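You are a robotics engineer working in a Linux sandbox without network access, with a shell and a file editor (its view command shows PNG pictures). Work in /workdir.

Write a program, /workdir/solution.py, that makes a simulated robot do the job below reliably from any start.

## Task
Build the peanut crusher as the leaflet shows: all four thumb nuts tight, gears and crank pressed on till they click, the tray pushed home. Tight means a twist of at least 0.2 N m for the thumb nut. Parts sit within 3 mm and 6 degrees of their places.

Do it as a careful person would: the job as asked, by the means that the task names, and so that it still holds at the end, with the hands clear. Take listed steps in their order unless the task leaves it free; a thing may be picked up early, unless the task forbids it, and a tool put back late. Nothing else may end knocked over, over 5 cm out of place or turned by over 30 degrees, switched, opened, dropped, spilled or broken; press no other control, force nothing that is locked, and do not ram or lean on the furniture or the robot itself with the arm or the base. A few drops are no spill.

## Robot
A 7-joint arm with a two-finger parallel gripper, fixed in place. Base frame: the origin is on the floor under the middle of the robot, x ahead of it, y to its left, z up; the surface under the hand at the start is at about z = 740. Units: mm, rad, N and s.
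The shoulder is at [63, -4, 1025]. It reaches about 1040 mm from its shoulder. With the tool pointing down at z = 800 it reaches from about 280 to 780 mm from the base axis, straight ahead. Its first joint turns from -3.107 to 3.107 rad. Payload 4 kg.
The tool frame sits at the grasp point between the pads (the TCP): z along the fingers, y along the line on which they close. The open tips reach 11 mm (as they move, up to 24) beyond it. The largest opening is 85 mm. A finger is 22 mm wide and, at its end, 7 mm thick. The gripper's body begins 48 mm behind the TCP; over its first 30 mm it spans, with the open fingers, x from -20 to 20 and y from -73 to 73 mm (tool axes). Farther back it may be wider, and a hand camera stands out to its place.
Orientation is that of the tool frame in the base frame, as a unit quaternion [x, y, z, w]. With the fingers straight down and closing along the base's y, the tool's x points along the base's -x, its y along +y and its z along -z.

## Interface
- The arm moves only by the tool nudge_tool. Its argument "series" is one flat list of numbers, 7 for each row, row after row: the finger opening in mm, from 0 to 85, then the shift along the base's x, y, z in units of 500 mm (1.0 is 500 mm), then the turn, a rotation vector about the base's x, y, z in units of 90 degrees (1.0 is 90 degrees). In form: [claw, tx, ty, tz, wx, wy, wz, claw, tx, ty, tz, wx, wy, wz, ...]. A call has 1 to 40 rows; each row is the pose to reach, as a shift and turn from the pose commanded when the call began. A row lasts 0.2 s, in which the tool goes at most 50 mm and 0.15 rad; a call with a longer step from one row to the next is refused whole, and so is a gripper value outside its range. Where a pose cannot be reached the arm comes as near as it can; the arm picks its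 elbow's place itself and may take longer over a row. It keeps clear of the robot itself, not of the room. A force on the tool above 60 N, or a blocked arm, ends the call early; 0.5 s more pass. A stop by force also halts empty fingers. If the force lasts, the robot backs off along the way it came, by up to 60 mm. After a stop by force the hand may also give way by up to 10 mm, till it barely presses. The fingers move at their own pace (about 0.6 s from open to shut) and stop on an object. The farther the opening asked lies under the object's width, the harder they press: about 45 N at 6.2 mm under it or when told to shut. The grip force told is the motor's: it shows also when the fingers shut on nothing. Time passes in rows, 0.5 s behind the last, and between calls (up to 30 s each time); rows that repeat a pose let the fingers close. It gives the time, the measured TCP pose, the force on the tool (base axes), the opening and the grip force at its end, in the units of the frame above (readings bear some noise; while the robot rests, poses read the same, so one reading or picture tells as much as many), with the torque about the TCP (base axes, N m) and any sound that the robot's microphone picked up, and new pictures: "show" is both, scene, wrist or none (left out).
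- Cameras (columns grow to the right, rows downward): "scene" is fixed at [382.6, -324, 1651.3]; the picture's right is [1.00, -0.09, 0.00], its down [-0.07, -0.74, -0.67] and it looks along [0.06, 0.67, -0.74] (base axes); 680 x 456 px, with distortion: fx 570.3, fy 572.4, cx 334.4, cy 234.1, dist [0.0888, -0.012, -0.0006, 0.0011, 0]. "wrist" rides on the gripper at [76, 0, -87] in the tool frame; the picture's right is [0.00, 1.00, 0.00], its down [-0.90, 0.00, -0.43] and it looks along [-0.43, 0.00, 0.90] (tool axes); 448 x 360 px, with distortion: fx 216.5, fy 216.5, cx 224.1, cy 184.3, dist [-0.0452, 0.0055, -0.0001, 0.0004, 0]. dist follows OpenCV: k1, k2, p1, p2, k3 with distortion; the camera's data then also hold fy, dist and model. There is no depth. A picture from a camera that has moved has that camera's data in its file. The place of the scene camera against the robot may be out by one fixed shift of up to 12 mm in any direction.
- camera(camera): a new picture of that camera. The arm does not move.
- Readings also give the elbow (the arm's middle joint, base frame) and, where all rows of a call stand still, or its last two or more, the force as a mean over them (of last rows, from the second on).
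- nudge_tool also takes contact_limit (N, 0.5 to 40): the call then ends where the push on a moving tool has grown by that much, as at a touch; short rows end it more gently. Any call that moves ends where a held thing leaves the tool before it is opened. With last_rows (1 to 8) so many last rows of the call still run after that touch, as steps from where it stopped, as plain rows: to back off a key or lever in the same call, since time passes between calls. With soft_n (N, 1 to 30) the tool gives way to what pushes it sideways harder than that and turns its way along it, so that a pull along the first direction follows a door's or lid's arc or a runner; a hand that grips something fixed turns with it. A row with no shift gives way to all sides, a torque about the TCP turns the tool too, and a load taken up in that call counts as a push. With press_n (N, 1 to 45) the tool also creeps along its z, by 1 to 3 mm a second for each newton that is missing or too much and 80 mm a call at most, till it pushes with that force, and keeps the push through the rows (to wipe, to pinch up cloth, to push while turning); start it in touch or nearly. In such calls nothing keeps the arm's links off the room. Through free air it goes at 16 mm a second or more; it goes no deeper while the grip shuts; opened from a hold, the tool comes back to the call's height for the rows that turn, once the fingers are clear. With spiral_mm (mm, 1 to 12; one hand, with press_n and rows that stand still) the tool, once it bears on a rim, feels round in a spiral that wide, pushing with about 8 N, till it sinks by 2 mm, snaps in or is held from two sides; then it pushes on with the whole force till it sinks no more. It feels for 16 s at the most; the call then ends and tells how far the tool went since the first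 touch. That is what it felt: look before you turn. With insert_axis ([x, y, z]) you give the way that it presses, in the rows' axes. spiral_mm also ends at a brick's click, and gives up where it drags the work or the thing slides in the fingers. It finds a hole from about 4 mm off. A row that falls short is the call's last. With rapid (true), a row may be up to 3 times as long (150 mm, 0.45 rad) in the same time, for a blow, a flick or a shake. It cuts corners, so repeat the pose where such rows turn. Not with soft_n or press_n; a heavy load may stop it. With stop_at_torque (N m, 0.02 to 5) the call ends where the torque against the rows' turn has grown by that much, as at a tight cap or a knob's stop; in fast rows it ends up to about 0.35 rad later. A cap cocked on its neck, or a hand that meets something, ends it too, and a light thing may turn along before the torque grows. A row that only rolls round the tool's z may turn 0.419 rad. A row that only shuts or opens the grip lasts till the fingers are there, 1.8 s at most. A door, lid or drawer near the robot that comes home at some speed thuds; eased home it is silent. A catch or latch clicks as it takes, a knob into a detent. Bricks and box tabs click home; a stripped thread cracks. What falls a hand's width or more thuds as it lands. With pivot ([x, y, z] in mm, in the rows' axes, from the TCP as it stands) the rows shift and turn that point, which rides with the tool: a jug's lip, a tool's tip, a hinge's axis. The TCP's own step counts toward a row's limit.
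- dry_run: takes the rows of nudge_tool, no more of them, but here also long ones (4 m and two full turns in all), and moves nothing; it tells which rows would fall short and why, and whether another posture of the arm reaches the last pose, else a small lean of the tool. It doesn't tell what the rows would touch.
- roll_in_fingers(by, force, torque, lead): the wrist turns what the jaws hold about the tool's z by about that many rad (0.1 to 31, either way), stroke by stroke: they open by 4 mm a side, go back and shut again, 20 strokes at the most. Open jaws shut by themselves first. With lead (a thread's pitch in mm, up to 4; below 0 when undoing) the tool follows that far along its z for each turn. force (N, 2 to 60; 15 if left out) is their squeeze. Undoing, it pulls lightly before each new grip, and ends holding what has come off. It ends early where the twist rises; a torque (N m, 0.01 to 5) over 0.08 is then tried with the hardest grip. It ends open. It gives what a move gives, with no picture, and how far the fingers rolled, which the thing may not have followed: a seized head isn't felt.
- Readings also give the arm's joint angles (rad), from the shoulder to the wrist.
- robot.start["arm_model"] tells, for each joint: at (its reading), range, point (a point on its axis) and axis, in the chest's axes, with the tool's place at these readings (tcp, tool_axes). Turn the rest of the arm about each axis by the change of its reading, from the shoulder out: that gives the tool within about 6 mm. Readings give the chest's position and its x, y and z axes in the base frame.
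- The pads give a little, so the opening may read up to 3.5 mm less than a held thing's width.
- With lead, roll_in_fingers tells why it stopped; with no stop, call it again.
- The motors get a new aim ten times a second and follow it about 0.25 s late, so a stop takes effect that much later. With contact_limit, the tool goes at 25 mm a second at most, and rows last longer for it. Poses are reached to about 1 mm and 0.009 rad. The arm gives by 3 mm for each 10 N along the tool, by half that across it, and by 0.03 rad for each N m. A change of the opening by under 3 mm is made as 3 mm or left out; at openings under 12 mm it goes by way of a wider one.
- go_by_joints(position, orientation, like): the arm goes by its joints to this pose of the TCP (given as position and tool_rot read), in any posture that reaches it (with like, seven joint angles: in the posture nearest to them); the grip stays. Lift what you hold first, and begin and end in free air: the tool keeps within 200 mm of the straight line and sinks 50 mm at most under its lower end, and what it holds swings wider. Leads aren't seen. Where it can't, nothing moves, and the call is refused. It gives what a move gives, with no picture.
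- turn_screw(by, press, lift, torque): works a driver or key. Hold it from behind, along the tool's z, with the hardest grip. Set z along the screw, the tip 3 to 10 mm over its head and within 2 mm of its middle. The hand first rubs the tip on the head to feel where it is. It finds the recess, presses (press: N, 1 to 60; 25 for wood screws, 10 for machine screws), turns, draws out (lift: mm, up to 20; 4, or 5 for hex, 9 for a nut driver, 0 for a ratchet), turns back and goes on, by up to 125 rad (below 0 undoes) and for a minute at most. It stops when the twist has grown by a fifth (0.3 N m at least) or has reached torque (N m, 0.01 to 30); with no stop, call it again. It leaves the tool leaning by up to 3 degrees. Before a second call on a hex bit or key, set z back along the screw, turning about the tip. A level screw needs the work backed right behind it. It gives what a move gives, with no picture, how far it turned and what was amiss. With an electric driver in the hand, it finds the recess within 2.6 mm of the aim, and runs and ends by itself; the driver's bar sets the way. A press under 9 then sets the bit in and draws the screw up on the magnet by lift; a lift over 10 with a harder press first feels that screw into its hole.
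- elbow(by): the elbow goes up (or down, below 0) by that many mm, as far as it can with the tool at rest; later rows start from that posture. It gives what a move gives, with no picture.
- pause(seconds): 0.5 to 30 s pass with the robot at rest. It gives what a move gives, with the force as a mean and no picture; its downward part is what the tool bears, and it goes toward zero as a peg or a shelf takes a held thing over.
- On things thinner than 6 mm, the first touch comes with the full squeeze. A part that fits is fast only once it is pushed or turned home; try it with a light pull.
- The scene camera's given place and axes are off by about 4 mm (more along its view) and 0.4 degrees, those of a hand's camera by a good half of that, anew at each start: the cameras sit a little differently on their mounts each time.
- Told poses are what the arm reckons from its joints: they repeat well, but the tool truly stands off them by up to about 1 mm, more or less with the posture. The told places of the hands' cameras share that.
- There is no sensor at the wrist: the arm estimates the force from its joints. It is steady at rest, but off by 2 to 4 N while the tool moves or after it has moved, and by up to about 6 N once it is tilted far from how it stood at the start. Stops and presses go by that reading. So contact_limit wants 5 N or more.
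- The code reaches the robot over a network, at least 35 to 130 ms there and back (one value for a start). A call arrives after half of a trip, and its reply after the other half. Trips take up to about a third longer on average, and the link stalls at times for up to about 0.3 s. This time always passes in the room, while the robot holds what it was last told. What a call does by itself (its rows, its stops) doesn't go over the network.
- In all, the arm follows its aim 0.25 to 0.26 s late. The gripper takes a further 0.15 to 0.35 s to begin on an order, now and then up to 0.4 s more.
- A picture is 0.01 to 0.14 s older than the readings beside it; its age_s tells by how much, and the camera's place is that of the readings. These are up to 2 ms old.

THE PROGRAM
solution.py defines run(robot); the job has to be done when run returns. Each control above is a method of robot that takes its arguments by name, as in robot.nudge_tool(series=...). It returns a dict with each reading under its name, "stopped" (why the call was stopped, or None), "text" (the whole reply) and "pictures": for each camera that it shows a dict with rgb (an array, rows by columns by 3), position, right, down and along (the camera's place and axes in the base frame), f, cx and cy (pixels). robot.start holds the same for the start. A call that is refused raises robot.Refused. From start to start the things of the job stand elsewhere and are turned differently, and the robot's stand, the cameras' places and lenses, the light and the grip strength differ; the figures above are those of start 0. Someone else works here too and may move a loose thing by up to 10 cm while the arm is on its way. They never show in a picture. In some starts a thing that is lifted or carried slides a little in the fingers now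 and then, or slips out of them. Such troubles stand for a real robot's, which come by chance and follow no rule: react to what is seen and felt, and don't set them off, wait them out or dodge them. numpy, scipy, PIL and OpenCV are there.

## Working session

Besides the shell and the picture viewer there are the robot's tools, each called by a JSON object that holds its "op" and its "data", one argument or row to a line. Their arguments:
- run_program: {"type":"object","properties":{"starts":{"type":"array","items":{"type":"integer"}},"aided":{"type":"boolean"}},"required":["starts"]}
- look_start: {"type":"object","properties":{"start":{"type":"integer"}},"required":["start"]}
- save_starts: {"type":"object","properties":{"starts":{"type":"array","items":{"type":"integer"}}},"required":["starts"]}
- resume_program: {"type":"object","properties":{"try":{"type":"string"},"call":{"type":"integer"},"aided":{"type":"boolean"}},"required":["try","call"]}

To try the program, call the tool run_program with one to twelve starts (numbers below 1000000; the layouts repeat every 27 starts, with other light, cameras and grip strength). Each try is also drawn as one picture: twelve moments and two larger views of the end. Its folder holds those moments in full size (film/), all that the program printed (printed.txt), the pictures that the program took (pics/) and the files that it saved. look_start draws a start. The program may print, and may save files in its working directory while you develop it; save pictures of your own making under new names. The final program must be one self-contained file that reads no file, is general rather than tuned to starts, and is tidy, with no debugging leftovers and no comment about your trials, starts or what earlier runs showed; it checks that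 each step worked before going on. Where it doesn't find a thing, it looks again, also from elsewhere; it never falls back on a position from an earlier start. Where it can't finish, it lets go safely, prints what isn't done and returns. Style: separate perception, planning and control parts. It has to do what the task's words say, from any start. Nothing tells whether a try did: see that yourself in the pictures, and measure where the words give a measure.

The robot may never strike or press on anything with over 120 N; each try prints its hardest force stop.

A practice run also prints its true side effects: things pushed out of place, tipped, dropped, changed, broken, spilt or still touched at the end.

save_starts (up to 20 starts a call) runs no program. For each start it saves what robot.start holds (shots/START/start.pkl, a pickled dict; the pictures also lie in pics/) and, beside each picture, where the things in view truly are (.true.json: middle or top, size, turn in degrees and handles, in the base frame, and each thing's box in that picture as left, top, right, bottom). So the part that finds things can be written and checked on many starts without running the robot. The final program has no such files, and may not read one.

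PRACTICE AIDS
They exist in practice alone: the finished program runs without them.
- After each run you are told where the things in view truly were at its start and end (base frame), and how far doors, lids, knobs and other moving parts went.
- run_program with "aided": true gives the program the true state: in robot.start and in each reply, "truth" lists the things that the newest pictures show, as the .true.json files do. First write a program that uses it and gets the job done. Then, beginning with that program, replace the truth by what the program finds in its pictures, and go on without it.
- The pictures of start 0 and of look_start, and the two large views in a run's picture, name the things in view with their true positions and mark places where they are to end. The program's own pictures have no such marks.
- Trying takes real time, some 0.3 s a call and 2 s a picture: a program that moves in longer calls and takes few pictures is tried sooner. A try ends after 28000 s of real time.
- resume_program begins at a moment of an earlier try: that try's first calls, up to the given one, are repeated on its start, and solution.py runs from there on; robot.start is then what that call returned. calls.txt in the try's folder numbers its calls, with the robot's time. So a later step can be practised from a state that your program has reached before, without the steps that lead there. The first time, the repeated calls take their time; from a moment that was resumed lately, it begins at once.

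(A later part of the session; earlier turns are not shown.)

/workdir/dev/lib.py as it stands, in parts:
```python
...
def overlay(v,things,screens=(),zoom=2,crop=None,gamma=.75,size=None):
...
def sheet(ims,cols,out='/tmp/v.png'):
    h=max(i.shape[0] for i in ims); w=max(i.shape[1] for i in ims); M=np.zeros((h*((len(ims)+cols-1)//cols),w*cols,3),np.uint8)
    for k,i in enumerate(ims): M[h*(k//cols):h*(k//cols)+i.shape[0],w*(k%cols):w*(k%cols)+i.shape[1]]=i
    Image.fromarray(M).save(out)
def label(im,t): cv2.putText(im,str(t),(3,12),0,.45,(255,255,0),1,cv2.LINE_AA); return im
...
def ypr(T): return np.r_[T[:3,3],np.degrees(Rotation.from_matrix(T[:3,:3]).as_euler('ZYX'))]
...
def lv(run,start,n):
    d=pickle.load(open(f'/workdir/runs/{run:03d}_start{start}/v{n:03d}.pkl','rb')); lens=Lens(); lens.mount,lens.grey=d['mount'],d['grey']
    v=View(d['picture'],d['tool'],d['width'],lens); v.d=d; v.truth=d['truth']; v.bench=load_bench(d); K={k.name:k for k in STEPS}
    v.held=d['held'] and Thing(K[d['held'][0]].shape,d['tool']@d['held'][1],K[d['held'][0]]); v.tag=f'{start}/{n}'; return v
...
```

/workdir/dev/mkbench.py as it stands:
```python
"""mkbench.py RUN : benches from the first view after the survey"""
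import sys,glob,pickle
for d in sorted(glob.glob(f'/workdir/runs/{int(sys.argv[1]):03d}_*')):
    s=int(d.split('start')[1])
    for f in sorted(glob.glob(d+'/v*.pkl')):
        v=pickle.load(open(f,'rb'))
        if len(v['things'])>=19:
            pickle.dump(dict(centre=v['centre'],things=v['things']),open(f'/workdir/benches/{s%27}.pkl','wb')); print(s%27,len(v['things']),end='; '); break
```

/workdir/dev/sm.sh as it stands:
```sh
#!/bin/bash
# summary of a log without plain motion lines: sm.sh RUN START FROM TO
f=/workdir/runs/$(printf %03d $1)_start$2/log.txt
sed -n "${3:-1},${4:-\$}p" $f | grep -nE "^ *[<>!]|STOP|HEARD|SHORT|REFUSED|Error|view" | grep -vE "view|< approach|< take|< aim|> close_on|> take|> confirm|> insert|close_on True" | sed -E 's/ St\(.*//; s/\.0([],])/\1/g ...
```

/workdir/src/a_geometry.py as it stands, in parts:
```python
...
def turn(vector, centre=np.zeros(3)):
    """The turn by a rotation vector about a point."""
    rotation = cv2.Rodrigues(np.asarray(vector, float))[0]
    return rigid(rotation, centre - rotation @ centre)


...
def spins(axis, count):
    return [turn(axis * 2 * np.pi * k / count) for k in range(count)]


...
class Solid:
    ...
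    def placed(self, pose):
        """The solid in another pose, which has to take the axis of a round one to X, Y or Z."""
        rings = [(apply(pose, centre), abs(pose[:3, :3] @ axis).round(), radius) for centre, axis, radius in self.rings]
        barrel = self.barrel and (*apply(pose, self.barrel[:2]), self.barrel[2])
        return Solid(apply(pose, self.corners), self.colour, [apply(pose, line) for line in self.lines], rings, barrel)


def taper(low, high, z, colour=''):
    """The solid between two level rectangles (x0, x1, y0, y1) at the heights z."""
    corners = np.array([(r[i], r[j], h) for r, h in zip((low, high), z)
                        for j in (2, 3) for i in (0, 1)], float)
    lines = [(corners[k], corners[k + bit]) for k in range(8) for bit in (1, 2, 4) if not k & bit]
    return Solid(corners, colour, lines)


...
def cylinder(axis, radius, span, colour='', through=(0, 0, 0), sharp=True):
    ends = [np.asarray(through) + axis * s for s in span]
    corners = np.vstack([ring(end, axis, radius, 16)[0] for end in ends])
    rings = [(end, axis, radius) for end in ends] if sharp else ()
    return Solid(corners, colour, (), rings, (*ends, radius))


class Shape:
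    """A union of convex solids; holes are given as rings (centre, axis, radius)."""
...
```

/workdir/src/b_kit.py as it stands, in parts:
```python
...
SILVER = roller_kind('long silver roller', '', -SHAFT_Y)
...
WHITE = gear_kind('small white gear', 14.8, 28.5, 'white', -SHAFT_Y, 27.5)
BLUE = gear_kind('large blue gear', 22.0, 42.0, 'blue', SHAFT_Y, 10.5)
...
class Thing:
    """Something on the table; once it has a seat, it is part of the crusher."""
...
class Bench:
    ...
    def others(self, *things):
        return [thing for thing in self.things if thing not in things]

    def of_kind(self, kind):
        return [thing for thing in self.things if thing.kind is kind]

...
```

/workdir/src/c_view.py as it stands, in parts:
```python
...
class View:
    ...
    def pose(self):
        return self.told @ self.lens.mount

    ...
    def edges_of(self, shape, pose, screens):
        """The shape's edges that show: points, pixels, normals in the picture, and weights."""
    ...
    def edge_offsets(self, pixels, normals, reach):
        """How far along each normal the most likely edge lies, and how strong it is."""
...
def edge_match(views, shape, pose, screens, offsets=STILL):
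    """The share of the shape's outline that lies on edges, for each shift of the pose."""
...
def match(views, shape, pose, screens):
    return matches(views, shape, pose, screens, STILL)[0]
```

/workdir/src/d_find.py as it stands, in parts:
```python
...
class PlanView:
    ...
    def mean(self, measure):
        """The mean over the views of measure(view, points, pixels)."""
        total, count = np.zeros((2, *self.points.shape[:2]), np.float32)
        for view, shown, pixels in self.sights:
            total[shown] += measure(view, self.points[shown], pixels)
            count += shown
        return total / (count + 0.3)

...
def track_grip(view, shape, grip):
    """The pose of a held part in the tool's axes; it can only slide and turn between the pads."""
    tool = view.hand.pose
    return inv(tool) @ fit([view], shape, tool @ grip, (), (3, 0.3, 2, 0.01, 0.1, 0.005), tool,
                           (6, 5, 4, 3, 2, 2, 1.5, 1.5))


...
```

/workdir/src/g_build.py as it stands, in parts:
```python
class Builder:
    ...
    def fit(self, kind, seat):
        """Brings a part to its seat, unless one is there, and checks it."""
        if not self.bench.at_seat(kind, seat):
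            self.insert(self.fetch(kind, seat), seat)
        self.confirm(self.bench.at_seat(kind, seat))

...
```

{"op": "run_program", "data": {
  "starts": [118,119,120,121,122,123],
  "aided": true
}}

```text
start 118: the program ran to its end; ended at 1675 s after 469 calls; force stops 0; side effects: none; picture: runs/025_start118/film.png
truly, at the start (base frame, mm): crusher frame middle [573.0, 197.0, 805.0], turned -34.0 degrees; bearing block middle [503.0, 450.0, 752.0], turned 152.0 degrees; bearing block middle [462.0, 119.0, 752.0], turned -49.0 degrees; bearing block middle [447.0, 485.0, 752.0], turned 117.0 degrees; bearing block middle [430.0, 239.0, 752.0], turned 68.0 degrees; long silver roller middle [321.0, 267.0, 765.0], turned -134.0 degrees; short black roller middle [365.0, 324.0, 765.0], turned -134.0 degrees; clamp bar middle [620.0, 357.0, 751.0], turned -111.0 degrees; clamp bar middle [544.0, 547.0, 751.0], turned -36.0 degrees; hopper middle [852.0, 5.0, 780.0], turned -152.0 degrees; catch tray middle [768.0, 135.0, 760.0], turned 144.0 degrees; thumb nut middle [265.0, 444.0, 747.0], turned -92.0 degrees; thumb nut middle [248.0, 512.0, 747.0], turned 135.0 degrees; thumb nut middle [359.0, 557.0, 747.0], turned -121.0 degrees; thumb nut middle [491.0, 310.0, 747.0], turned -54.0 degrees; small white gear middle [673.0, 53.0, 746.0], turned 177.0 degrees
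truly, at the end (base frame, mm): crusher frame middle [604.0, 211.0, 805.0], turned -98.0 degrees; bearing block middle [579.0, 163.0, 840.0], turned 82.0 degrees; long silver roller middle [583.0, 198.0, 841.0], turned 172.0 degrees; short black roller middle [622.0, 202.0, 841.0], turned 172.0 degrees; clamp bar middle [597.0, 162.0, 863.0], turned -97.0 degrees; clamp bar middle [610.0, 261.0, 863.0], turned -98.0 degrees; hopper middle [852.0, 5.0, 780.0], turned -152.0 degrees; catch tray middle [768.0, 135.0, 760.0], turned 144.0 degrees; thumb nut middle [563.0, 266.0, 871.0], turned -135.0 degrees; thumb nut middle [658.0, 254.0, 871.0], turned 66.0 degrees; thumb nut middle [645.0, 155.0, 871.0], turned 91.0 degrees; thumb nut middle [550.0, 167.0, 871.0], turned -99.0 degrees; small white gear middle [576.0, 144.0, 841.0], turned -8.0 degrees; large blue gear middle [613.0, 139.0, 841.0], turned 172.0 degrees; crank middle [571.0, 109.0, 813.0], turned 172.0 degrees; roller rest middle [335.0, 303.0, 746.0], turned -44.0 degrees
Trying again: the bearing block was missed.
Trying again: the crank is not at its seat.
Trying again: can't settle on a way to take the crank.
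Trying again: the crank was missed.
Trying again: can't settle on a way to take the crank.
Trying again: can't settle on a way to take the crank.
Trying again: can't settle on a way to take the crank.
Stopped: a step failed again and again. Not fitted: crank, hopper, catch tray.

start 119: the program ran to its end; ended at 279 s after 140 calls; force stops 0; side effects: none; picture: runs/025_start119/film.png
truly, at the start (base frame, mm): crusher frame middle [464.0, -97.0, 805.0], turned -177.0 degrees; bearing block middle [470.0, 75.0, 752.0], turned 171.0 degrees; bearing block middle [509.0, 23.0, 752.0], turned 113.0 degrees; bearing block middle [645.0, 433.0, 752.0], turned 64.0 degrees; bearing block middle [548.0, 172.0, 752.0], turned -82.0 degrees; long silver roller middle [380.0, 193.0, 765.0], turned 173.0 degrees; short black roller middle [452.0, 192.0, 765.0], turned 173.0 degrees; clamp bar middle [373.0, 345.0, 751.0], turned 93.0 degrees; clamp bar middle [519.0, 338.0, 751.0], turned -136.0 degrees; hopper middle [440.0, -341.0, 780.0], turned -109.0 degrees; catch tray middle [623.0, 46.0, 760.0], turned 1.0 degrees; thumb nut middle [639.0, 239.0, 747.0], turned -11.0 degrees; thumb nut middle [717.0, 142.0, 747.0], turned -81.0 degrees; thumb nut middle [507.0, 443.0, 747.0], turned 99.0 degrees; thumb nut middle [301.0, 196.0, 747.0], turned -52.0 degrees; small white gear middle [519.0, 73.0, 746.0], turned 161.0 degrees
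truly, at the end (base frame, mm): crusher frame middle [404.0, -167.0, 805.0], turned 104.0 degrees; bearing block middle [374.0, -123.0, 840.0], turned 104.0 degrees; bearing block middle [399.0, -220.0, 840.0], turned 104.0 degrees; bearing block middle [678.0, 59.0, 750.0], turned 47.0 degrees; bearing block middle [410.0, -114.0, 840.0], turned -76.0 degrees; long silver roller middle [380.0, 193.0, 765.0], turned 173.0 degrees; short black roller middle [452.0, 192.0, 765.0], turned 173.0 degrees; clamp bar middle [373.0, 345.0, 751.0], turned 93.0 degrees; clamp bar middle [519.0, 338.0, 751.0], turned -136.0 degrees; hopper middle [440.0, -341.0, 780.0], turned -109.0 degrees; catch tray middle [614.0, 43.0, 760.0], turned 0.0 degrees; thumb nut middle [639.0, 239.0, 747.0], turned -11.0 degrees; thumb nut middle [717.0, 142.0, 747.0], turned -81.0 degrees; thumb nut middle [507.0, 443.0, 747.0], turned 99.0 degrees; thumb nut middle [301.0, 196.0, 747.0], turned -52.0 degrees; small white gear middle [519.0, 73.0, 746.0], turned 161.0 degrees
Trying again: the bearing block has slid in the fingers.
Trying again: a part slipped out of the fingers.
Stopped: can't get hold of a bearing block. Not fitted: bearing block, short black roller, long silver roller, clamp bar, thumb nut, small white gear, large blue gear, crank, hopper, catch tray.

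start 120: the program ran to its end; ended at 1715 s after 468 calls; force stops 0; side effects: none; picture: runs/025_start120/film.png
truly, at the start (base frame, mm): crusher frame middle [618.0, 143.0, 805.0], turned -42.0 degrees; bearing block middle [252.0, 229.0, 752.0], turned 139.0 degrees; bearing block middle [235.0, 322.0, 752.0], turned -48.0 degrees; bearing block middle [344.0, 162.0, 752.0], turned -29.0 degrees; long silver roller middle [415.0, 199.0, 765.0], turned -130.0 degrees; short black roller middle [454.0, 260.0, 765.0], turned -130.0 degrees; clamp bar middle [517.0, 309.0, 751.0], turned -155.0 degrees; clamp bar middle [655.0, 302.0, 751.0], turned 21.0 degrees; hopper middle [783.0, -191.0, 780.0], turned 77.0 degrees; catch tray middle [783.0, 51.0, 760.0], turned 123.0 degrees; thumb nut middle [439.0, 377.0, 747.0], turned 23.0 degrees; thumb nut middle [297.0, 498.0, 747.0], turned -110.0 degrees; thumb nut middle [505.0, 425.0, 747.0], turned -76.0 degrees; small white gear middle [652.0, -36.0, 746.0], turned -137.0 degrees; large blue gear middle [549.0, 9.0, 746.0], turned 74.0 degrees; crank middle [992.0, -3.0, 750.0], turned 154.0 degrees
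truly, at the end (base frame, mm): crusher frame middle [625.0, 145.0, 805.0], turned -114.0 degrees; bearing block middle [622.0, 91.0, 840.0], turned 65.0 degrees; bearing block middle [588.0, 106.0, 840.0], turned -114.0 degrees; long silver roller middle [603.0, 138.0, 841.0], turned 156.0 degrees; short black roller middle [640.0, 131.0, 841.0], turned 156.0 degrees; clamp bar middle [604.0, 99.0, 863.0], turned -114.0 degrees; clamp bar middle [645.0, 190.0, 863.0], turned 66.0 degrees; hopper middle [783.0, -191.0, 780.0], turned 77.0 degrees; catch tray middle [783.0, 51.0, 760.0], turned 123.0 degrees; thumb nut middle [561.0, 119.0, 871.0], turned -41.0 degrees; thumb nut middle [602.0, 210.0, 871.0], turned -173.0 degrees; thumb nut middle [690.0, 170.0, 871.0], turned -41.0 degrees; thumb nut middle [649.0, 79.0, 871.0], turned -131.0 degrees; small white gear middle [581.0, 88.0, 841.0], turned 156.0 degrees; large blue gear middle [614.0, 73.0, 841.0], turned -24.0 degrees; crank middle [566.0, 57.0, 813.0], turned 155.0 degrees
Trying again: the bearing block is not where it was.
Trying again: the crank was missed.
Trying again: the crank is not at its seat.
Trying again: the crank was missed.
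Trying again: the crank was missed.
Trying again: can't settle on a way to take the crank.
Trying again: can't settle on a way to take the crank.
Stopped: a step failed again and again. Not fitted: crank, hopper, catch tray.

start 121: the program ran to its end; ended at 1510 s after 438 calls; force stops 0; side effects: none; picture: runs/025_start121/film.png
truly, at the start (base frame, mm): crusher frame middle [447.0, 254.0, 805.0], turned -46.0 degrees; bearing block middle [558.0, 410.0, 752.0], turned -58.0 degrees; bearing block middle [378.0, 153.0, 752.0], turned -23.0 degrees; bearing block middle [132.0, 567.0, 752.0], turned 178.0 degrees; bearing block middle [286.0, 384.0, 752.0], turned 114.0 degrees; long silver roller middle [373.0, 451.0, 765.0], turned -139.0 degrees; short black roller middle [422.0, 505.0, 765.0], turned -139.0 degrees; clamp bar middle [217.0, 463.0, 751.0], turned 59.0 degrees; clamp bar middle [288.0, 743.0, 751.0], turned 25.0 degrees; hopper middle [750.0, 169.0, 780.0], turned 145.0 degrees; catch tray middle [551.0, 95.0, 760.0], turned -43.0 degrees; thumb nut middle [362.0, 655.0, 747.0], turned -81.0 degrees; thumb nut middle [269.0, 534.0, 747.0], turned -104.0 degrees; thumb nut middle [397.0, 691.0, 747.0], turned 34.0 degrees; thumb nut middle [522.0, 484.0, 747.0], turned -32.0 degrees; small white gear middle [590.0, 327.0, 746.0], turned -82.0 degrees
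truly, at the end (base frame, mm): crusher frame middle [478.0, 277.0, 805.0], turned -95.0 degrees; bearing block middle [455.0, 228.0, 840.0], turned -95.0 degrees; long silver roller middle [458.0, 263.0, 841.0], turned 175.0 degrees; short black roller middle [496.0, 269.0, 841.0], turned 175.0 degrees; clamp bar middle [474.0, 227.0, 863.0], turned -95.0 degrees; clamp bar middle [482.0, 327.0, 863.0], turned -95.0 degrees; hopper middle [750.0, 169.0, 780.0], turned 145.0 degrees; catch tray middle [551.0, 95.0, 760.0], turned -43.0 degrees; thumb nut middle [530.0, 323.0, 871.0], turned -139.0 degrees; thumb nut middle [522.0, 223.0, 871.0], turned -169.0 degrees; thumb nut middle [434.0, 331.0, 871.0], turned -4.0 degrees; thumb nut middle [426.0, 231.0, 871.0], turned -55.0 degrees; small white gear middle [453.0, 209.0, 841.0], turned -5.0 degrees; large blue gear middle [491.0, 206.0, 841.0], turned 175.0 degrees; crank middle [450.0, 174.0, 813.0], turned 174.0 degrees; roller rest middle [390.0, 486.0, 746.0], turned -49.0 degrees
Trying again: the small white gear is out of reach.
Trying again: the crank is not at its seat.
Stopped: can't find a crank. Not fitted: crank, hopper, catch tray.

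start 122: the program ran to its end; ended at 1467 s after 401 calls; force stops 0; side effects: none; picture: runs/025_start122/film.png
truly, at the start (base frame, mm): crusher frame middle [677.0, 198.0, 805.0], turned 109.0 degrees; bearing block middle [431.0, 149.0, 752.0], turned 41.0 degrees; bearing block middle [445.0, 424.0, 752.0], turned -9.0 degrees; bearing block middle [545.0, 20.0, 752.0], turned 22.0 degrees; bearing block middle [224.0, 333.0, 752.0], turned -128.0 degrees; long silver roller middle [371.0, 250.0, 765.0], turned -154.0 degrees; short black roller middle [431.0, 289.0, 765.0], turned -154.0 degrees; clamp bar middle [531.0, 334.0, 751.0], turned 54.0 degrees; clamp bar middle [581.0, 382.0, 751.0], turned -134.0 degrees; hopper middle [910.0, -100.0, 780.0], turned 44.0 degrees; catch tray middle [818.0, 60.0, 760.0], turned 153.0 degrees; thumb nut middle [512.0, 137.0, 747.0], turned 178.0 degrees; thumb nut middle [345.0, 397.0, 747.0], turned -143.0 degrees; thumb nut middle [256.0, 384.0, 747.0], turned -99.0 degrees; thumb nut middle [229.0, 442.0, 747.0], turned 175.0 degrees; small white gear middle [560.0, 90.0, 746.0], turned 86.0 degrees
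truly, at the end (base frame, mm): crusher frame middle [637.0, 162.0, 805.0], turned -135.0 degrees; bearing block middle [589.0, 139.0, 840.0], turned 45.0 degrees; bearing block middle [615.0, 113.0, 840.0], turned 45.0 degrees; bearing block middle [660.0, 210.0, 840.0], turned -135.0 degrees; long silver roller middle [636.0, 185.0, 841.0], turned -45.0 degrees; short black roller middle [645.0, 143.0, 841.0], turned 135.0 degrees; clamp bar middle [601.0, 127.0, 863.0], turned 44.0 degrees; clamp bar middle [673.0, 198.0, 863.0], turned -135.0 degrees; hopper middle [910.0, -100.0, 780.0], turned 44.0 degrees; catch tray middle [818.0, 60.0, 760.0], turned 153.0 degrees; thumb nut middle [639.0, 231.0, 871.0], turned -172.0 degrees; thumb nut middle [636.0, 93.0, 871.0], turned 111.0 degrees; thumb nut middle [707.0, 163.0, 871.0], turned -152.0 degrees; thumb nut middle [568.0, 161.0, 871.0], turned 120.0 degrees; small white gear middle [471.0, 260.0, 754.0], turned -52.0 degrees; large blue gear middle [742.0, -88.0, 746.0], turned -90.0 degrees
Trying again: the frame is not where it was.
Trying again: the small white gear is not at its seat.
Stopped: can't find a small white gear. Not fitted: small white gear, large blue gear, crank, hopper, catch tray.

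start 123: the program ran to its end; ended at 1719 s after 492 calls; force stops 0; side effects: none; picture: runs/025_start123/film.png
truly, at the start (base frame, mm): crusher frame middle [533.0, -80.0, 805.0], turned -90.0 degrees; bearing block middle [416.0, -97.0, 752.0], turned 90.0 degrees; bearing block middle [382.0, 186.0, 752.0], turned 46.0 degrees; bearing block middle [649.0, 25.0, 752.0], turned -37.0 degrees; bearing block middle [608.0, 311.0, 752.0], turned -9.0 degrees; long silver roller middle [457.0, 125.0, 765.0], turned 176.0 degrees; short black roller middle [530.0, 129.0, 765.0], turned 176.0 degrees; clamp bar middle [623.0, 193.0, 751.0], turned -150.0 degrees; clamp bar middle [413.0, 271.0, 751.0], turned -110.0 degrees; hopper middle [369.0, -186.0, 780.0], turned -91.0 degrees; catch tray middle [557.0, -256.0, 760.0], turned 81.0 degrees; thumb nut middle [495.0, 403.0, 747.0], turned 80.0 degrees; thumb nut middle [539.0, 313.0, 747.0], turned -112.0 degrees; thumb nut middle [745.0, 191.0, 747.0], turned -174.0 degrees; thumb nut middle [636.0, 402.0, 747.0], turned -113.0 degrees; small white gear middle [672.0, -138.0, 746.0], turned 59.0 degrees
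truly, at the end (base frame, mm): crusher frame middle [557.0, -55.0, 805.0], turned -136.0 degrees; bearing block middle [580.0, -6.0, 840.0], turned -136.0 degrees; bearing block middle [606.0, -33.0, 840.0], turned 44.0 degrees; bearing block middle [534.0, -103.0, 840.0], turned -136.0 degrees; bearing block middle [508.0, -77.0, 840.0], turned -136.0 degrees; long silver roller middle [533.0, -52.0, 841.0], turned 134.0 degrees; short black roller middle [566.0, -73.0, 841.0], turned 134.0 degrees; clamp bar middle [594.0, -20.0, 863.0], turned -136.0 degrees; clamp bar middle [522.0, -90.0, 863.0], turned -136.0 degrees; hopper middle [563.0, -375.0, 780.0], turned -152.0 degrees; catch tray middle [557.0, -256.0, 760.0], turned 81.0 degrees; thumb nut middle [488.0, -55.0, 871.0], turned 14.0 degrees; thumb nut middle [555.0, -124.0, 871.0], turned -172.0 degrees; thumb nut middle [559.0, 15.0, 871.0], turned 159.0 degrees; thumb nut middle [626.0, -54.0, 871.0], turned -171.0 degrees; small white gear middle [494.0, -90.0, 841.0], turned 134.0 degrees
Trying again: the crank was missed.
Trying again: the crank was missed.
Trying again: the crank was missed.
Trying again: the crank was missed.
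Trying again: the crank is not at its seat.
Trying again: can't settle on a way to take the crank.
Stopped: a step failed again and again. Not fitted: crank, hopper, catch tray.
```

```bash
cd /workdir/dev && python3 mkbench.py 25; echo; n=$(grep -n -m1 "> fit small white" ../runs/025_start118/log.txt | cut -d: -f1); ./sm.sh 25 118 $n $((n+215)) 175
```

```text
10 20; 11 20; 12 20; 13 20; 14 20; 15 20; 
1:> fit small white gear [72.5,-18.7,101,0,90,0]
8: < sight [673.3,51.9,746.3,0.2,0,0] q 0.40 moved [-0.2,-2.3,0.1]  yaw 177.0 err [0.3,-1.1,0.3]
25: < track_grip [1.2,-0.2,17.9,90,0,179.8] q 0.06 slid [1.2,-0.19,-2.36] [0,-0.2,0]
26: < track_frame [602.9,207.6,739.7,-97.5,0,0] q 0.76  yaw -98.0 err [-0.1,-0.4,0.2]
34: < track_frame [603.3,208,739.8,-97.7,0,0] q 0.73  yaw -98.0 err [0.2,-0.1,0.3]
35: < is_seated True q 0.27 off [-1.1,-0.1,0.4] [0,-0.5,-1.6]  yaw 172.0 err [1,-2.4,-0.2]
36:> press small white gear@[575,138.6,840.8,33.9,90,131.7]
40: < track_frame [603.5,207.9,739.7,-97.7,0,0] q 0.74  yaw -98.0 err [0.5,-0.2,0.2]
44: #309 t1265 3r o15 d[0.1,-4.2,-0.4] err[-0.3,-0.1,0.1] {'rapid': False} p[569.9,97,840.8] F[-11.8,1.3,-1] w15.2 HEARD snap
47: < track_frame [603.5,209,739.8,-98,0,0] q 0.73  yaw -98.0 err [0.4,0,0.3]
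48:> fit large blue gear [72.5,18.7,101,0,90,0]
56: < sight [709,-47.9,746,0.5,0,0] q 0.49 moved [-0.1,-0.2,0.1] 
72: < track_grip [-0.4,0.2,18,90,0.2,178.3] q 0.36 slid [-0.06,0.24,-1.11] [-0.2,-1.7,0]
73: < track_frame [602.7,208.7,739.7,-97.9,0,0] q 0.75  yaw -98.0 err [-0.4,-0.3,0.2]
81: < track_frame [602.9,209,739.8,-97.9,0,0] q 0.69  yaw -98.0 err [-0.1,0,0.3]
82: < is_seated True q 0.46 off [1.2,0.4,0] [0,0.3,1.2] 
83:> press large blue gear@[611.3,134.6,840.8,49.6,90,147.6]
87: < track_frame [602.7,209.1,739.5,-97.9,0.1,0] q 0.71  yaw -98.0 err [-0.4,0,0]
89: #337 t1306 6r o15 d[2.4,17.7,-0.1] err[-0.6,-4.7,0.2] {'contact_limit': 6} p[607.3,106.7,840.7] F[-12.8,-0.3,-0.6] w14.4 STOP r 6: touch
91: #339 t1309 3r o15 d[-0.1,-0.1,0] err[-0.6,0.5,-0.1] {'rapid': False} p[604.8,93.3,840.6] F[-13.3,0.6,-1] w14.4 HEARD snap
94: < track_frame [603.3,210.4,739.7,-97.6,0,0] q 0.70  yaw -98.0 err [-0.7,-0.7,0.2]
95:> fit crank [80,-18.7,101,0,0,0]
103: < sight [771.9,-126.2,750.1,150,0,0] q 0.69 moved [0.1,-0.9,0.1] 
116: < track_grip [16.4,0.4,18.8,-179.8,2.1,-179.4] q 0.66 slid [-0.71,0.4,0.1] [-0.6,-2.1,0.2]
117: < track_frame [604.3,212.3,740.4,-97.2,0,-0.1] q 0.49  yaw -98.0 err [0.3,1.3,0.9]
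120: #356 t1342 7r o13 d[2.5,20.9,-0.1] err[-0.6,-4.4,-0.1] {'contact_limit': 8} p[573.4,116.9,859.5] F[-2.4,-7,1.1] w20.0 HEARD snap
125: < track_frame [604.2,211.7,740,-97.4,0,0] q 0.60  yaw -98.0 err [0.2,0.8,0.5]
126: < is_seated False q 0.00 off [-0.7,-0.2,0.7] [-1.5,-0.3,-0.1] 
130: < track_frame [603.6,211.9,740.2,-97.5,0,-0.1] q 0.63  yaw -98.0 err [-0.3,0.9,0.7]
131: < is_seated False q 0.00 off [-0.5,-0.2,0.1] [-0.3,-1,0] 
134: < track_frame [603.9,212.1,740.7,-97.3,0,0] q 0.65  yaw -98.0 err [-0.1,1.1,1.2]
135: < is_seated False q 0.00 off [0,-0.1,1.7] [-0.8,2.5,0.5] 
136: ! confirm Setback the crank is not at its seat
137:! fit Setback the crank is not at its seat
138:> search crank
144: < find_parts [crank@[342.6,267.1,740.1,51.7,-90,-91.8]] 
150:> fit crank [80,-18.7,101,0,0,0]
155: < sight [348.7,258.4,762.2,135.7,-0.1,-180] q 0.61 moved [5.3,6.5,0.1] 
158: < sight [301.4,301.8,762.2,46.2,-0.1,-180] q 0.55 moved [-10.1,4.2,0] 
161: < sight [333.8,357.5,762.2,-44.3,0,-180] q 0.57 moved [-7.1,18.1,0] 
164: < sight [338.3,370.8,762.2,-44.9,0,-180] q 0.55 moved [4.1,13.4,0.1] 
165: ! approach Setback can't settle on a way to take the crank
166: ! take Setback can't settle on a way to take the crank
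167:! fit Setback can't settle on a way to take the crank
168:> fit crank [80,-18.7,101,0,0,0]
172: < sight [338.6,373.3,762.3,-43.7,0,180] q 0.58 moved [1.2,2.5,0.1] 
180: < close_on False 
181: ! take Setback the crank was missed
182:! fit Setback the crank was missed
183:> search crank
190: < find_parts [crank@[347.6,266.2,750,-134.1,0,180],crank@[296.5,323.6,750.1,-42.9,0,0]] 
204: < find_parts [crank@[681.9,97.8,750,-109.4,0,-180]] 
```

```bash
cd /workdir/dev && for s in 120 121 123; do echo == $s; n=$(grep -n -m1 "> fit crank" ../runs/025_start$s/log.txt | cut -d: -f1); sed -n "$n,$((n+32))p" ../runs/025_start$s/log.txt | grep -vE "JOINTS|approach|< take|> take" | sed -E 's/\.0([],])/\1/g; s/, /,/g; s/ q\[[^]]*\]//g; s/ +/ /g; s/stopped in row/r/' | cut -c1-150 | head -$([ $s = 121 ] && echo 0 || echo 14); done
```

```text
== 120
> fit crank [80,-18.7,101,0,0,0]
 > set_aside crank@[1008.5,-39.5,749.9,66.9,-0,-0]
 < plan_shift Move(crank@[1008.5,-39.5,749.9,66.9,-0,-0] St([972.7,-21.5,766.1,-23.1,-50,-180] o23 c2.1 b[]) St([694.3,-119.9,766.1,66.9,-50,-180] o23
 < plan_shift Move(crank@[1008.5,-39.5,749.9,66.9,-0,-0] St([972.7,-21.5,766.1,-23.1,-50,-180] o23 c2.1 b[]) St([694.3,-119.9,766.1,66.9,-50,-180] o23
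 #337 t1328 4r o23 d[0,0,0] err[-0.4,0.1,-0.2] p[570.8,-18.8,840.2] F[-4.4,5,2.4] w23.5
 #338 t1329 2r o23 d[-0.3,0.1,24.1] err[-0.4,0.6,0.1] p[570.4,-18.2,864.5] F[-3.3,2.3,1.3] w23.5
 #344 t1342 2r o23 d[0,-0.1,-20] err[0.1,0.4,-0.4] p[923.5,-0.1,810.7] F[-2.6,1.6,1.5] w23.5
 view 65
 < sight [1006.9,-36.8,750,64.9,-0,-0] (0.6s) q 0.59 moved [-0.3,3.2,0] TRUE [992,-3,750] yaw 154.0 err [0.4,1.7,-0]
 < plan_shift Move(crank@[1006.9,-36.8,750,64.9,-0,-0] St([971.8,-17.6,766.1,-25.1,-50,-179.9] o23 c1.9 b[]) St([693.6,-120.5,766.1,64.9,-50,-179.9] o
 > close_on crank@[1006.9,-36.8,750,64.9,-0,-0] St([971.8,-17.6,766.1,-25.1,-50,-179.9] o23 c1.9 b[])
 #346 t1344 3r o23 d[27.6,-7.5,-25.6] err[-0.1,0.2,0] p[950.9,-7.7,785.4] F[-1.5,2.2,1.7] w23.5
 #347 t1347 5r o23 d[20.8,-9.8,-19.3] err[0.2,-0.4,0.4] {'contact_limit': 10} p[972,-18,766.5] F[-1.4,2.3,1.2] w23.5
 #348 t1349 4r o0 d[0,0,0] err[0,-0.3,0.2] p[971.9,-18,766.4] F[-1.4,2.5,1.3] w5.9
== 121
== 123
> fit crank [80,-18.7,101,0,0,0]
 > set_aside hopper@[442.6,-356.4,740.1,58.3,0,0.1] arr(293,3)
 < plan_shift Move(hopper@[442.6,-356.4,740.1,58.3,0,0.1] St([482.4,-381,827.4,-121.7,0,179.9] o21 c0.2 b[]) St([584.2,-417.5,827.4,-151.7,0,179.9] o2
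 < plan_shift Move(hopper@[442.6,-356.4,740.1,58.3,0,0.1] St([482.4,-381,827.4,-121.7,0,179.9] o21 c0.2 b[]) St([584.2,-417.5,827.4,-151.7,0,179.9] o2
 #333 t1249 4r o21 d[0,0,0] err[0,0.2,0.1] p[445,-186.7,840.2] F[0.3,0.2,-0.9] w21.3
 #334 t1250 3r o21 d[0,0.1,54.5] err[0,-0.5,0.2] p[445,-187.2,894.8] F[0.6,-0.5,1.2] w21.3
 view 61
 < sight [442.1,-356,741.4,58.3,-0.1,0.2] (0.5s) q 0.80 moved [-0.6,0.4,1.3] TRUE [443,-356,780] yaw -121.0 err [-0.9,-0.1,1.9]
 < plan_shift Move(hopper@[442.1,-356,741.4,58.3,-0.1,0.2] St([481.9,-380.7,828.6,-121.7,0,179.8] o21 c0.0 b[]) St([584.2,-417.6,827.3,-151.7,0,179.8]
 > close_on hopper@[442.1,-356,741.4,58.3,-0.1,0.2] St([481.9,-380.7,828.6,-121.7,0,179.8] o21 c0.0 b[])
 #340 t1258 3r o21 d[-0.5,0.2,-38.8] err[0,0.2,0.7] p[482,-380.5,859.3] F[-0.2,0.2,-0.3] w21.3
 #341 t1260 5r o21 d[-0.1,-0,-30.1] err[-0.6,0.2,-0.2] {'contact_limit': 10} p[481.3,-380.5,828.4] F[0,0.6,0.3] w21.3
 #342 t1262 4r o0 d[0,0,0] err[-0.5,-0.1,-0.1] p[481.3,-380.7,828.5] F[-0.3,-0.2,0.8] w2.7
 < close_on True (0.0s) 
```

```bash
cd /workdir/dev && ./sm.sh 25 122 | grep -vE "is_seated True|< track_frame \[" | sed -n '14,34p;66,90p' | cut -c1-150
```

```text
35: < find_parts [bearing block@[224,333.2,740.4,51.1,0,0],bearing block@[444.9,424.2,740.4,-7.1,0,0],bearing block@[545.7,20.1,740.4,18.7,0,0],bearin
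36: < find_parts [thumb nut@[229.4,442.1,740,-0.1,0,0],thumb nut@[255.9,384.4,740,0,0,0],thumb nut@[344.6,397.2,739.9,0,0,0],thumb nut@[511.5,136.6,74
38:> arrange
39: < plan_arrangement Move(frame@[677.9,198.2,740,108.6,0,-0.1]
40: > set_aside small white gear@[561,89.5,746.4,-0.1,0,0] arr(5240,3)
41: < plan_shift Move(small white gear@[561,89.5,746.4,-0.1,0,0]
43: < plan_shift Move(small white gear@[561,89.5,746.4,-0.1,0,0]
50: < sight [561.5,90,746.4,-0.3,0,0] q 0.35 moved [0.5,0.5,0]  yaw 86.0 err [1.5,0,0.4]
51: < plan_shift Move(small white gear@[561.5,90,746.4,-0.3,0,0]
60: > put_down
63: < track_grip [-0.4,0,19.9,-119.9,-1.9,177.3] q 0.10 slid [-0.29,-0.02,0.01] [-0.3,3.3,0]
64: #34 t86 9r o22 d[-1,-1.1,-34] err[-0.1,-0.1,4.7] {'contact_limit': 6} p[657.1,2.1,766.6] F[-0.8,-0.7,1.6] w28.8 STOP r 9: touch
67: < plan_arrangement Move(frame@[677.9,198.2,740,108.6,0,-0.1]
68: > drag Move(frame@[677.9,198.2,740,108.6,0,-0.1]
94: < track_frame None 
95: ! drag Setback the frame is not where it was
96:! arrange Setback the frame is not where it was
97:> search_frame
104:> arrange
105: < plan_arrangement Move(frame@[638.9,167.8,740,-156.4,0,0]
106: > drag Move(frame@[638.9,167.8,740,-156.4,0,0]
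383: < sight [344.6,397.7,740,0.9,0,0] q 0.76 moved [0,0.4,0]  yaw -143.0 err [-0.4,0.7,0.5]
396: < track_grip [-0.4,0.1,27.7,90,-0.4,179.6] q 0.63 slid [-0.31,0.09,-0.2] [0.4,-0.4,0]
400: #230 t433 5r o17 d[0,-0.1,-14.1] err[0.1,-0.1,9.3] {'contact_limit': 6} p[636,93,898.9] F[-2.4,-0.4,0.4] w24.8 STOP r 3: touch
401: > tighten
404: #233 t616 roll_in_fingers7.854 {'by': 31,'lead': 1.1,'torque': 0.3} p[636.4,92.1,893.2] F[0.5,0.3,-0.1] w36.5 STOP the twist at the wrist rose to
411:> fit thumb nut [50.5,-48,124,0,0,0]
415: < sight [229.2,442.1,740,-0.2,0,0] q 0.74 moved [-0.2,0,0]  yaw 175.0 err [0.2,0.1,0.5]
428: < track_grip [-0.7,0.1,28,90,0,179] q 0.75 slid [-0.46,0.13,-0.3] [0,-1,0]
432: #247 t638 5r o17 d[0,-0.1,-14.1] err[-0.6,0.2,8.5] {'contact_limit': 6} p[568.4,160.9,898.5] F[-0.1,0,-0.1] w24.8 STOP r 5: touch
433: > tighten
436: #250 t824 roll_in_fingers6.964 {'by': 31,'lead': 1.1,'torque': 0.3} p[568.5,161.5,891.8] F[-1.4,1.2,-0.3] w38.0 STOP the twist at the wrist rose 
443:> fit thumb nut [-50.5,48,124,0,0,0]
447: < sight [255.9,384.6,740,-0.8,0,0] q 0.74 moved [-0.1,0.2,-0.1]  yaw -99.0 err [-0.1,0.6,0.5]
460: < track_grip [-0.1,0.4,27.8,90,-0.2,179.5] q 0.69 slid [-0.14,0.39,-0.42] [0.2,-0.5,0]
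464: #264 t847 5r o17 d[0,0,-14.1] err[-0.1,-0.8,8.7] {'contact_limit': 6} p[706.6,163.2,898] F[-0.7,0.6,-0.1] w24.8 STOP r 4: touch
465: > tighten
468: #267 t1030 roll_in_fingers6.51 {'by': 31,'lead': 1.1,'torque': 0.3} p[707.6,163.1,893.2] F[-0.8,1.1,-0.6] w36.8 STOP the twist at the wrist rose 
475:> fit thumb nut [-50.5,-48,124,0,0,0]
476: > set_aside thumb nut@[511.5,136.6,740.3,0,0,0]
477: < plan_shift Move(thumb nut@[511.5,136.6,740.3,0,0,0]
479: < plan_shift Move(thumb nut@[511.5,136.6,740.3,0,0,0]
485: < sight [511.7,136.7,740.4,-0.6,0,0] q 0.75 moved [0.2,0.1,0.1]  yaw 178.0 err [-0.3,-0.3,0.9]
486: < plan_shift Move(thumb nut@[511.7,136.7,740.4,-0.6,0,0]
495: > put_down
499: < track_grip [2.8,-0.2,29,-149.7,-7.5,175.6] q 0.73 slid [-0.98,-0.16,0.91] [0,-1.3,0]
```

```bash
cd /workdir/dev && f() { sed -n "$2,$3p" ../runs/025_start$1/log.txt | grep -vE "JOINTS|approach|< take|> take|plan_shift" | sed -E 's/ St\(.*//; s/\.0([],])/\1/g; s/, /,/g; s/ q\[[^]]*\]//g; s/ +/ /g; s/stopped in row/r/; s/-0([],])/0\1/g' | cut -c1-${4:-140}; }; f 122 76 94 110; n=$(grep -n -m1 "> fit long silver" ../runs/025_start122/log.txt | cut -d: -f1); f 122 $n $((n+32)) 170 | grep -v "#"; grep -E "find_parts.*roller" ../runs/025_start122/log.txt | cut -c1-120; f 120 $(grep -n "#348" ../runs/025_start120/log.txt | cut -d: -f1) 9999 | head -8;  grep -A7 "> close_on crank" ../runs/025_start123/log.txt | head -9 | sed -E 's/ q\[[^]]*\]//g; s/ +/ /g' | cut -c1-150
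```

```text
 #42 t128 3r o32 d[0.2,-0.7,-40] err[-0.5,0,-0.1] p[661.1,245.3,872.4] F[-0.3,-0.2,-0.8] w31.5
 #43 t130 5r o32 d[0.1,0,-30] err[-0.1,0,-0.6] {'contact_limit': 10} p[661.5,245.3,841.9] F[-0.2,-0.2,1.1] w31
 #44 t132 4r o7 d[0,0,0] err[0,0.2,-0.2] p[661.5,245.5,842.2] F[-0.2,0,1.7] w14.0
 < close_on True (0.0s) 
 #45 t133 4r o7 d[-17.6,-7.5,9.1] err[-3.4,-2,-9.2] p[640.6,235.8,842.3] F[-2.5,-1.5,-4.9] w14.5
 #46 t135 4r o7 d[-15.7,-10.3,0] err[-1.6,-4,-7.7] p[626.7,223.5,843.8] F[-3,-2.8,-7.6] w15.2
 #47 t136 4r o7 d[-13.2,-12.6,0] err[-0.8,-4.9,-4.4] p[614.3,210,847.1] F[-0.7,-3.4,-19.1] w15.2
 #48 t138 4r o7 d[-10.1,-14.1,0] err[-0.2,-4.8,-2.9] p[604.8,195.9,848.6] F[1.4,-4.3,-16.2] w14.8
 #49 t139 4r o7 d[-6.8,-14.8,0] err[0.6,-3.5,-1.7] p[598.8,182.4,849.8] F[-0.6,-3.5,-14] w14.5
 #50 t140 4r o7 d[-3.4,-14.7,0] err[0.9,1,0.7] p[595.7,172.2,852.2] F[1.4,1.9,-12.6] w15.5
 #51 t142 4r o7 d[-0.2,-13.6,0] err[-0.1,0.5,1.1] p[594.6,158.1,852.6] F[0.5,4,-11.9] w17.2
 #52 t143 4r o7 d[2.7,-11.8,0] err[-0.1,0.6,1.9] p[597.3,146.5,853.4] F[0.5,4.3,-9.6] w18.0
 #53 t144 2r o7 d[0,0,0] err[-0.1,0.1,2] p[597.3,146,853.5] F[-1,3.5,-10.5] w18.0
 #54 t145 2r o7 d[0,0,0] err[-0.1,0.1,2] p[597.3,146,853.5] F[-0.7,2.9,-10.2] w18.0
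 #55 t146 2r o7 d[0,0,-8] err[-0.1,0.1,10] p[597.3,146,853.5] F[-4.7,1.2,3] w18.5
 #56 t149 4r o38 d[0,0,0] err[-0.1,0.1,9.9] p[597.3,146,853.4] F[-0.1,0.4,0.8] w37.5
 #57 t151 5r o38 d[-0.3,-0.1,70] err[-0.2,-0.2,-9.7] p[596.8,145.7,913.7] F[-0.6,-0.7,-2.5] w38.0
 view 13
 < track_frame None (0.9s) 
> fit long silver roller [0,-18.7,101,0,0,0]
 view 33
 < sight [363.9,263.6,765.2,115.9,0,0] (0.6s) q 0.51 moved [5.9,3.1,0.2] TRUE [371,250,765] yaw -154.0 err [-14.3,28.5,0.2]
 > close_on long silver roller@[363.9,263.6,765.2,115.9,0,0]
 < close_on True (0.0s) 
 > insert
 view 34
 < track_grip [2.3,0.3,16.5,180,0.5,180] (0.0s) q 0.59 slid [0.35,0.3,-2.03] [0,-0.5,0]
 < track_frame [636.6,162.7,740.4,-135.5,0,-0.1] (0.2s) q 0.61 TRUE [637,162,805] yaw -135.0 err [-0.3,0.6,0.9]
 < aim [614.3,181.8,853.9,44.8,-0.4,140.1] (0.3s) 
 > confirm long silver roller@[624.2,175.7,842.6,-135.7,-0.1,39.9]
 view 35
 < track_frame [637.1,162.6,740.3,-135.5,0,0] (0.6s) q 0.62 TRUE [637,162,805] yaw -135.0 err [0.1,0.5,0.8]
 < is_seated True (0.0s) q 0.56 off [-0.2,-0.6,1.7] [0,-0.3,0.1] TRUE [635,185,841] yaw -45.0 err [-22.7,-20.8,0.3]
> fit clamp bar [50.5,0,112,0,0,0]
  < find_parts [short black roller@[427.5, 295.8, 765.2, -62.6, 0.0, 0.0]] (4.8s) 
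  < find_parts [long silver roller@[357.5, 260.3, 765.0, 113.6, 0.0, 0.0]] (2.1s) 
 #348 t1349 4r o0 d[0,0,0] err[0,-0.3,0.2] p[971.9,-18,766.4] F[-1.4,2.5,1.3] w5.9
 < close_on True (0.0s) 
 #349 t1350 3r o0 d[0,0.1,29.9] err[0.6,0.3,0.4] p[972.4,-17.3,796.5] F[-0.6,1.6,-0.4] w5.9
 > put_down
 #350 t1351 2r o0 d[0.4,0.3,13.3] err[-0.4,-0.4,-0.4] p[972,-17.7,809.1] F[-1.1,1.8,1.5] w5.9
 #355 t1365 4r o0 d[-0.1,0,-63.1] err[-0.2,0.3,0.2] p[693.4,-120.2,796.3] F[-2.7,0.4,3.4] w5.9
 view 66
 < track_grip [12.9,2.1,42,-90.1,0.5,-129.2] (0.0s) q 0.13 slid [-0.05,-0.44,1.07] [0.5,-0.8,-0.1]
 > close_on crank@[454.1, -471.4, 750.2, 88.5, 0.0, 0.0] St([454.5, -454.4, 768.5, -91.5, -0.0, 180.0] o38 c0.0 b[])
 #355 t1282 3r o38 d[1.4, -0.4, -39.9] err[0.2, -0.2, -0.0] p[454.7, -454.6, 798.5] F[-0.3, -0.2, -0.3] w38.0
 #356 t1284 5r o38 d[-0.0, 0.0, -30.0] err[0.2, -2.0, 11.0] {'contact_limit': 10} p[454.7, -456.4, 779.5] F[-0.7, 0.8, 0.7] w38.0 STOP stopped in row 
 #357 t1285 5r o38 d[0.3, 0.1, 70.0] err[-0.3, 0.2, -0.5] p[454.7, -456.1, 849.0] F[-0.1, 0.8, -0.4] w38.0
 < close_on False (0.0s) 
 ! take Setback the crank was missed
! fit Setback the crank was missed
> search crank
--
```

```bash
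cd /workdir/dev && grep -B1 -h "track_grip" ../runs/025_start118/log.txt | grep -A1 view | tail -8 | cut -c1-60 | tr '\n' ' '; cat > /tmp/a.py <<'E'
exec(open('/workdir/dev/lib.py').read())
import re
ims=[]
v=lv(25,122,33); t=v.bench.of_kind(SILVER)[0]; scr=v.bench.others(t)
ims.append(label(overlay(v,[t],scr,size=380),v.tag))
for p in (t.pose,t.pose@turn(Z*np.pi)):
    p=fit([v],t.shape,p,scr,reaches=(6,5,4,3,2,2,1.5,1.5)); print(ypr(p),match([v],t.shape,p,scr))
for s in (118,120,121):
    L=open(f'/workdir/runs/025_start{s}/log.txt').read()
    for n in [int(n) for n in re.findall(r'view (\d+)\n *< track_grip',L)]:
        v=lv(25,s,n)
        if v.held.kind in (WHITE,BLUE) and abs(v.hand.pose[2,2])<.3 and len(ims)<6:
            g=track_grip(v,v.held.shape,v.d['held'][1]); h=Thing(v.held.shape,v.hand.pose@g)
            ims.append(label(overlay(v,[h],[],size=380),v.tag))
sheet(ims,3)
E
python3 /tmp/a.py
```

```text
   view 56    < track_grip [1.2, -0.2, 17.9, 90.0, 0.0, 179.8] (0.0s) q --    view 61    < track_grip [-0.4, 0.2, 18.0, 90.0, 0.2, 178.3] (0.0s) q --    view 66    < track_grip [16.4, 0.4, 18.8, -179.8, 2.1, -179.4] (0.0s [358.24 260.52 765.05 114.69   0.01   0.  ] 0.3726499757650403
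[358.06 260.9  764.98 -65.57  -0.01  -0.  ] 0.38201997216603945
```

View /tmp/v.png

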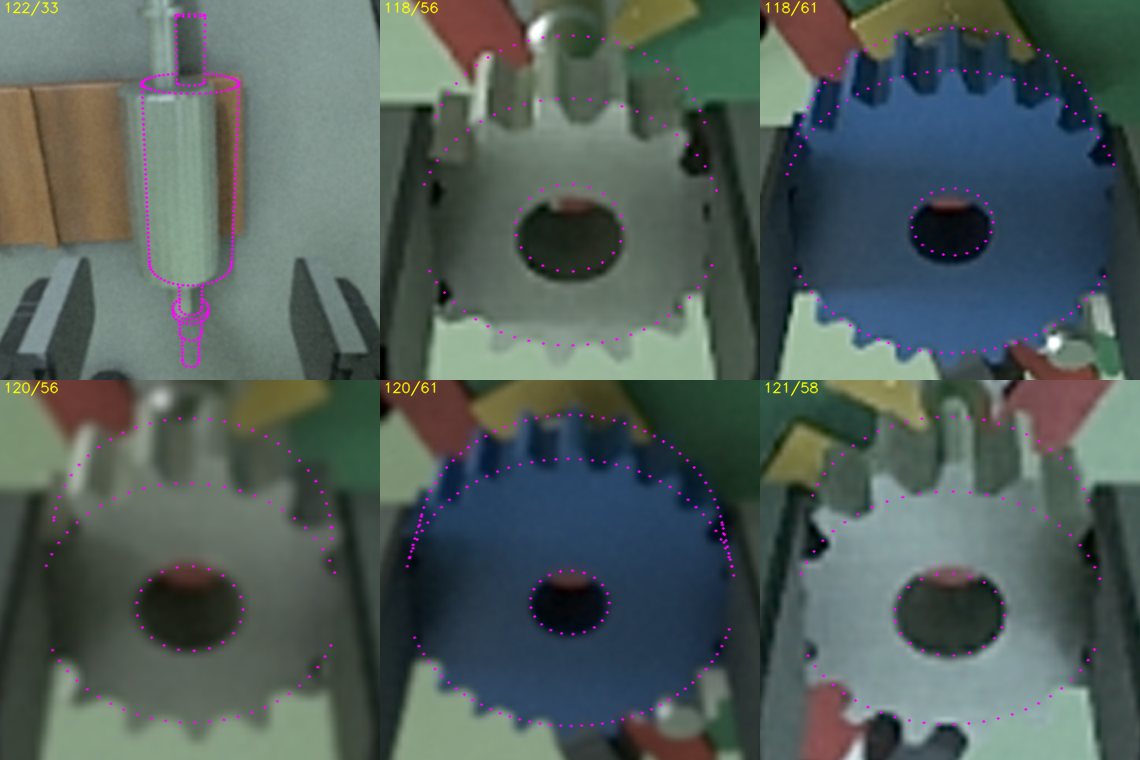

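```bash
cd /workdir/dev && cat > /tmp/a.py <<'E'
exec(open('/workdir/dev/lib.py').read())
import re
def gshape(n,root,tip,w0,w1,colour,bore=5.25):
    tooth=taper((-6,6,-w0/2,w0/2),(-6,6,-w1/2,w1/2),(root-.4,tip),colour)
    return Shape([cylinder(Z,root,(-6,6),colour)]+[tooth.placed(s@turn(Y*np.pi/2)) for s in spins(Z,n)],[((0,0,z),Z,bore) for z in(-6,6)],step=1.0)
V={WHITE:[],BLUE:[]}
for s in (118,120,121,123):
    L=open(f'/workdir/runs/025_start{s}/log.txt').read()
    for n in [int(n) for n in re.findall(r'view (\d+)\n *< track_grip',L)]:
        v=lv(25,s,n)
        if v.held.kind in V and abs(v.hand.pose[2,2])<.3: V[v.held.kind].append((v,v.held.pose))
from scipy.optimize import minimize
def sharp(v,sh,p):
    pts,pix,nor,w=v.edges_of(sh,p,()); o,st=v.edge_offsets(pix,nor,2); return (w*np.exp(-.5*(o/.5)**2)*(st>3*v.grain)).sum()/w.sum()
ims=[]
for K,n,x0 in((WHITE,14,[13,16.3,3.6,1.4,5.25]),(BLUE,22,[20.3,23.8,3.6,1.4,5.25])):
    sh=gshape(n,*x0[:4],K.colour); P=[]
    for v,p in V[K]:
        c=[fit([v],sh,p@turn(Z*a),(),(1,.3,.05,.002,.002,.2),v.hand.pose,(3,2,2,1.5)) for a in np.arange(6)*2*np.pi/n/6]
        P.append(max(c,key=lambda q:sharp(v,sh,q)))
    for it in range(2):
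        def f(x):
            sh=gshape(n,*x[:4],K.colour,x[4]); return -np.mean([sharp(v,sh,p) for (v,_),p in zip(V[K],P)])
        r=minimize(f,x0,method='Nelder-Mead',options=dict(maxfev=70,initial_simplex=np.vstack([x0,x0+np.diag([.5,.5,.7,.5,.2])]))); x0=r.x; sh=gshape(n,*x0[:4],K.colour,x0[4])
        P=[fit([v],sh,p,(),(1,.3,.05,.002,.002,.2),v.hand.pose,(2,2,1.5)) for (v,_),p in zip(V[K],P)]
        print(K.name,x0,r.fun)
    for (v,_),p in list(zip(V[K],P))[:3]: ims.append(label(overlay(v,[Thing(sh,p)],[],size=330),v.tag)); print(edge_match([v],sh,p,()))
sheet(ims,3)
E
time python3 /tmp/a.py
```

```text
small white gear [13.35 15.98  3.83  1.57  5.06] -0.5481308648870544
small white gear [13.27 15.98  3.89  1.6   4.74] -0.5772164816927516
[0.57]
[0.54]
[0.54]
large blue gear [20.65 23.77  3.56  1.58  5.14] -0.49000243954836165
large blue gear [21.02 23.83  3.9   1.45  5.15] -0.5951285626646339
[0.24]
[0.59]
[0.68]
real	0m17.202s
user	0m16.390s
sys	0m0.780s
```

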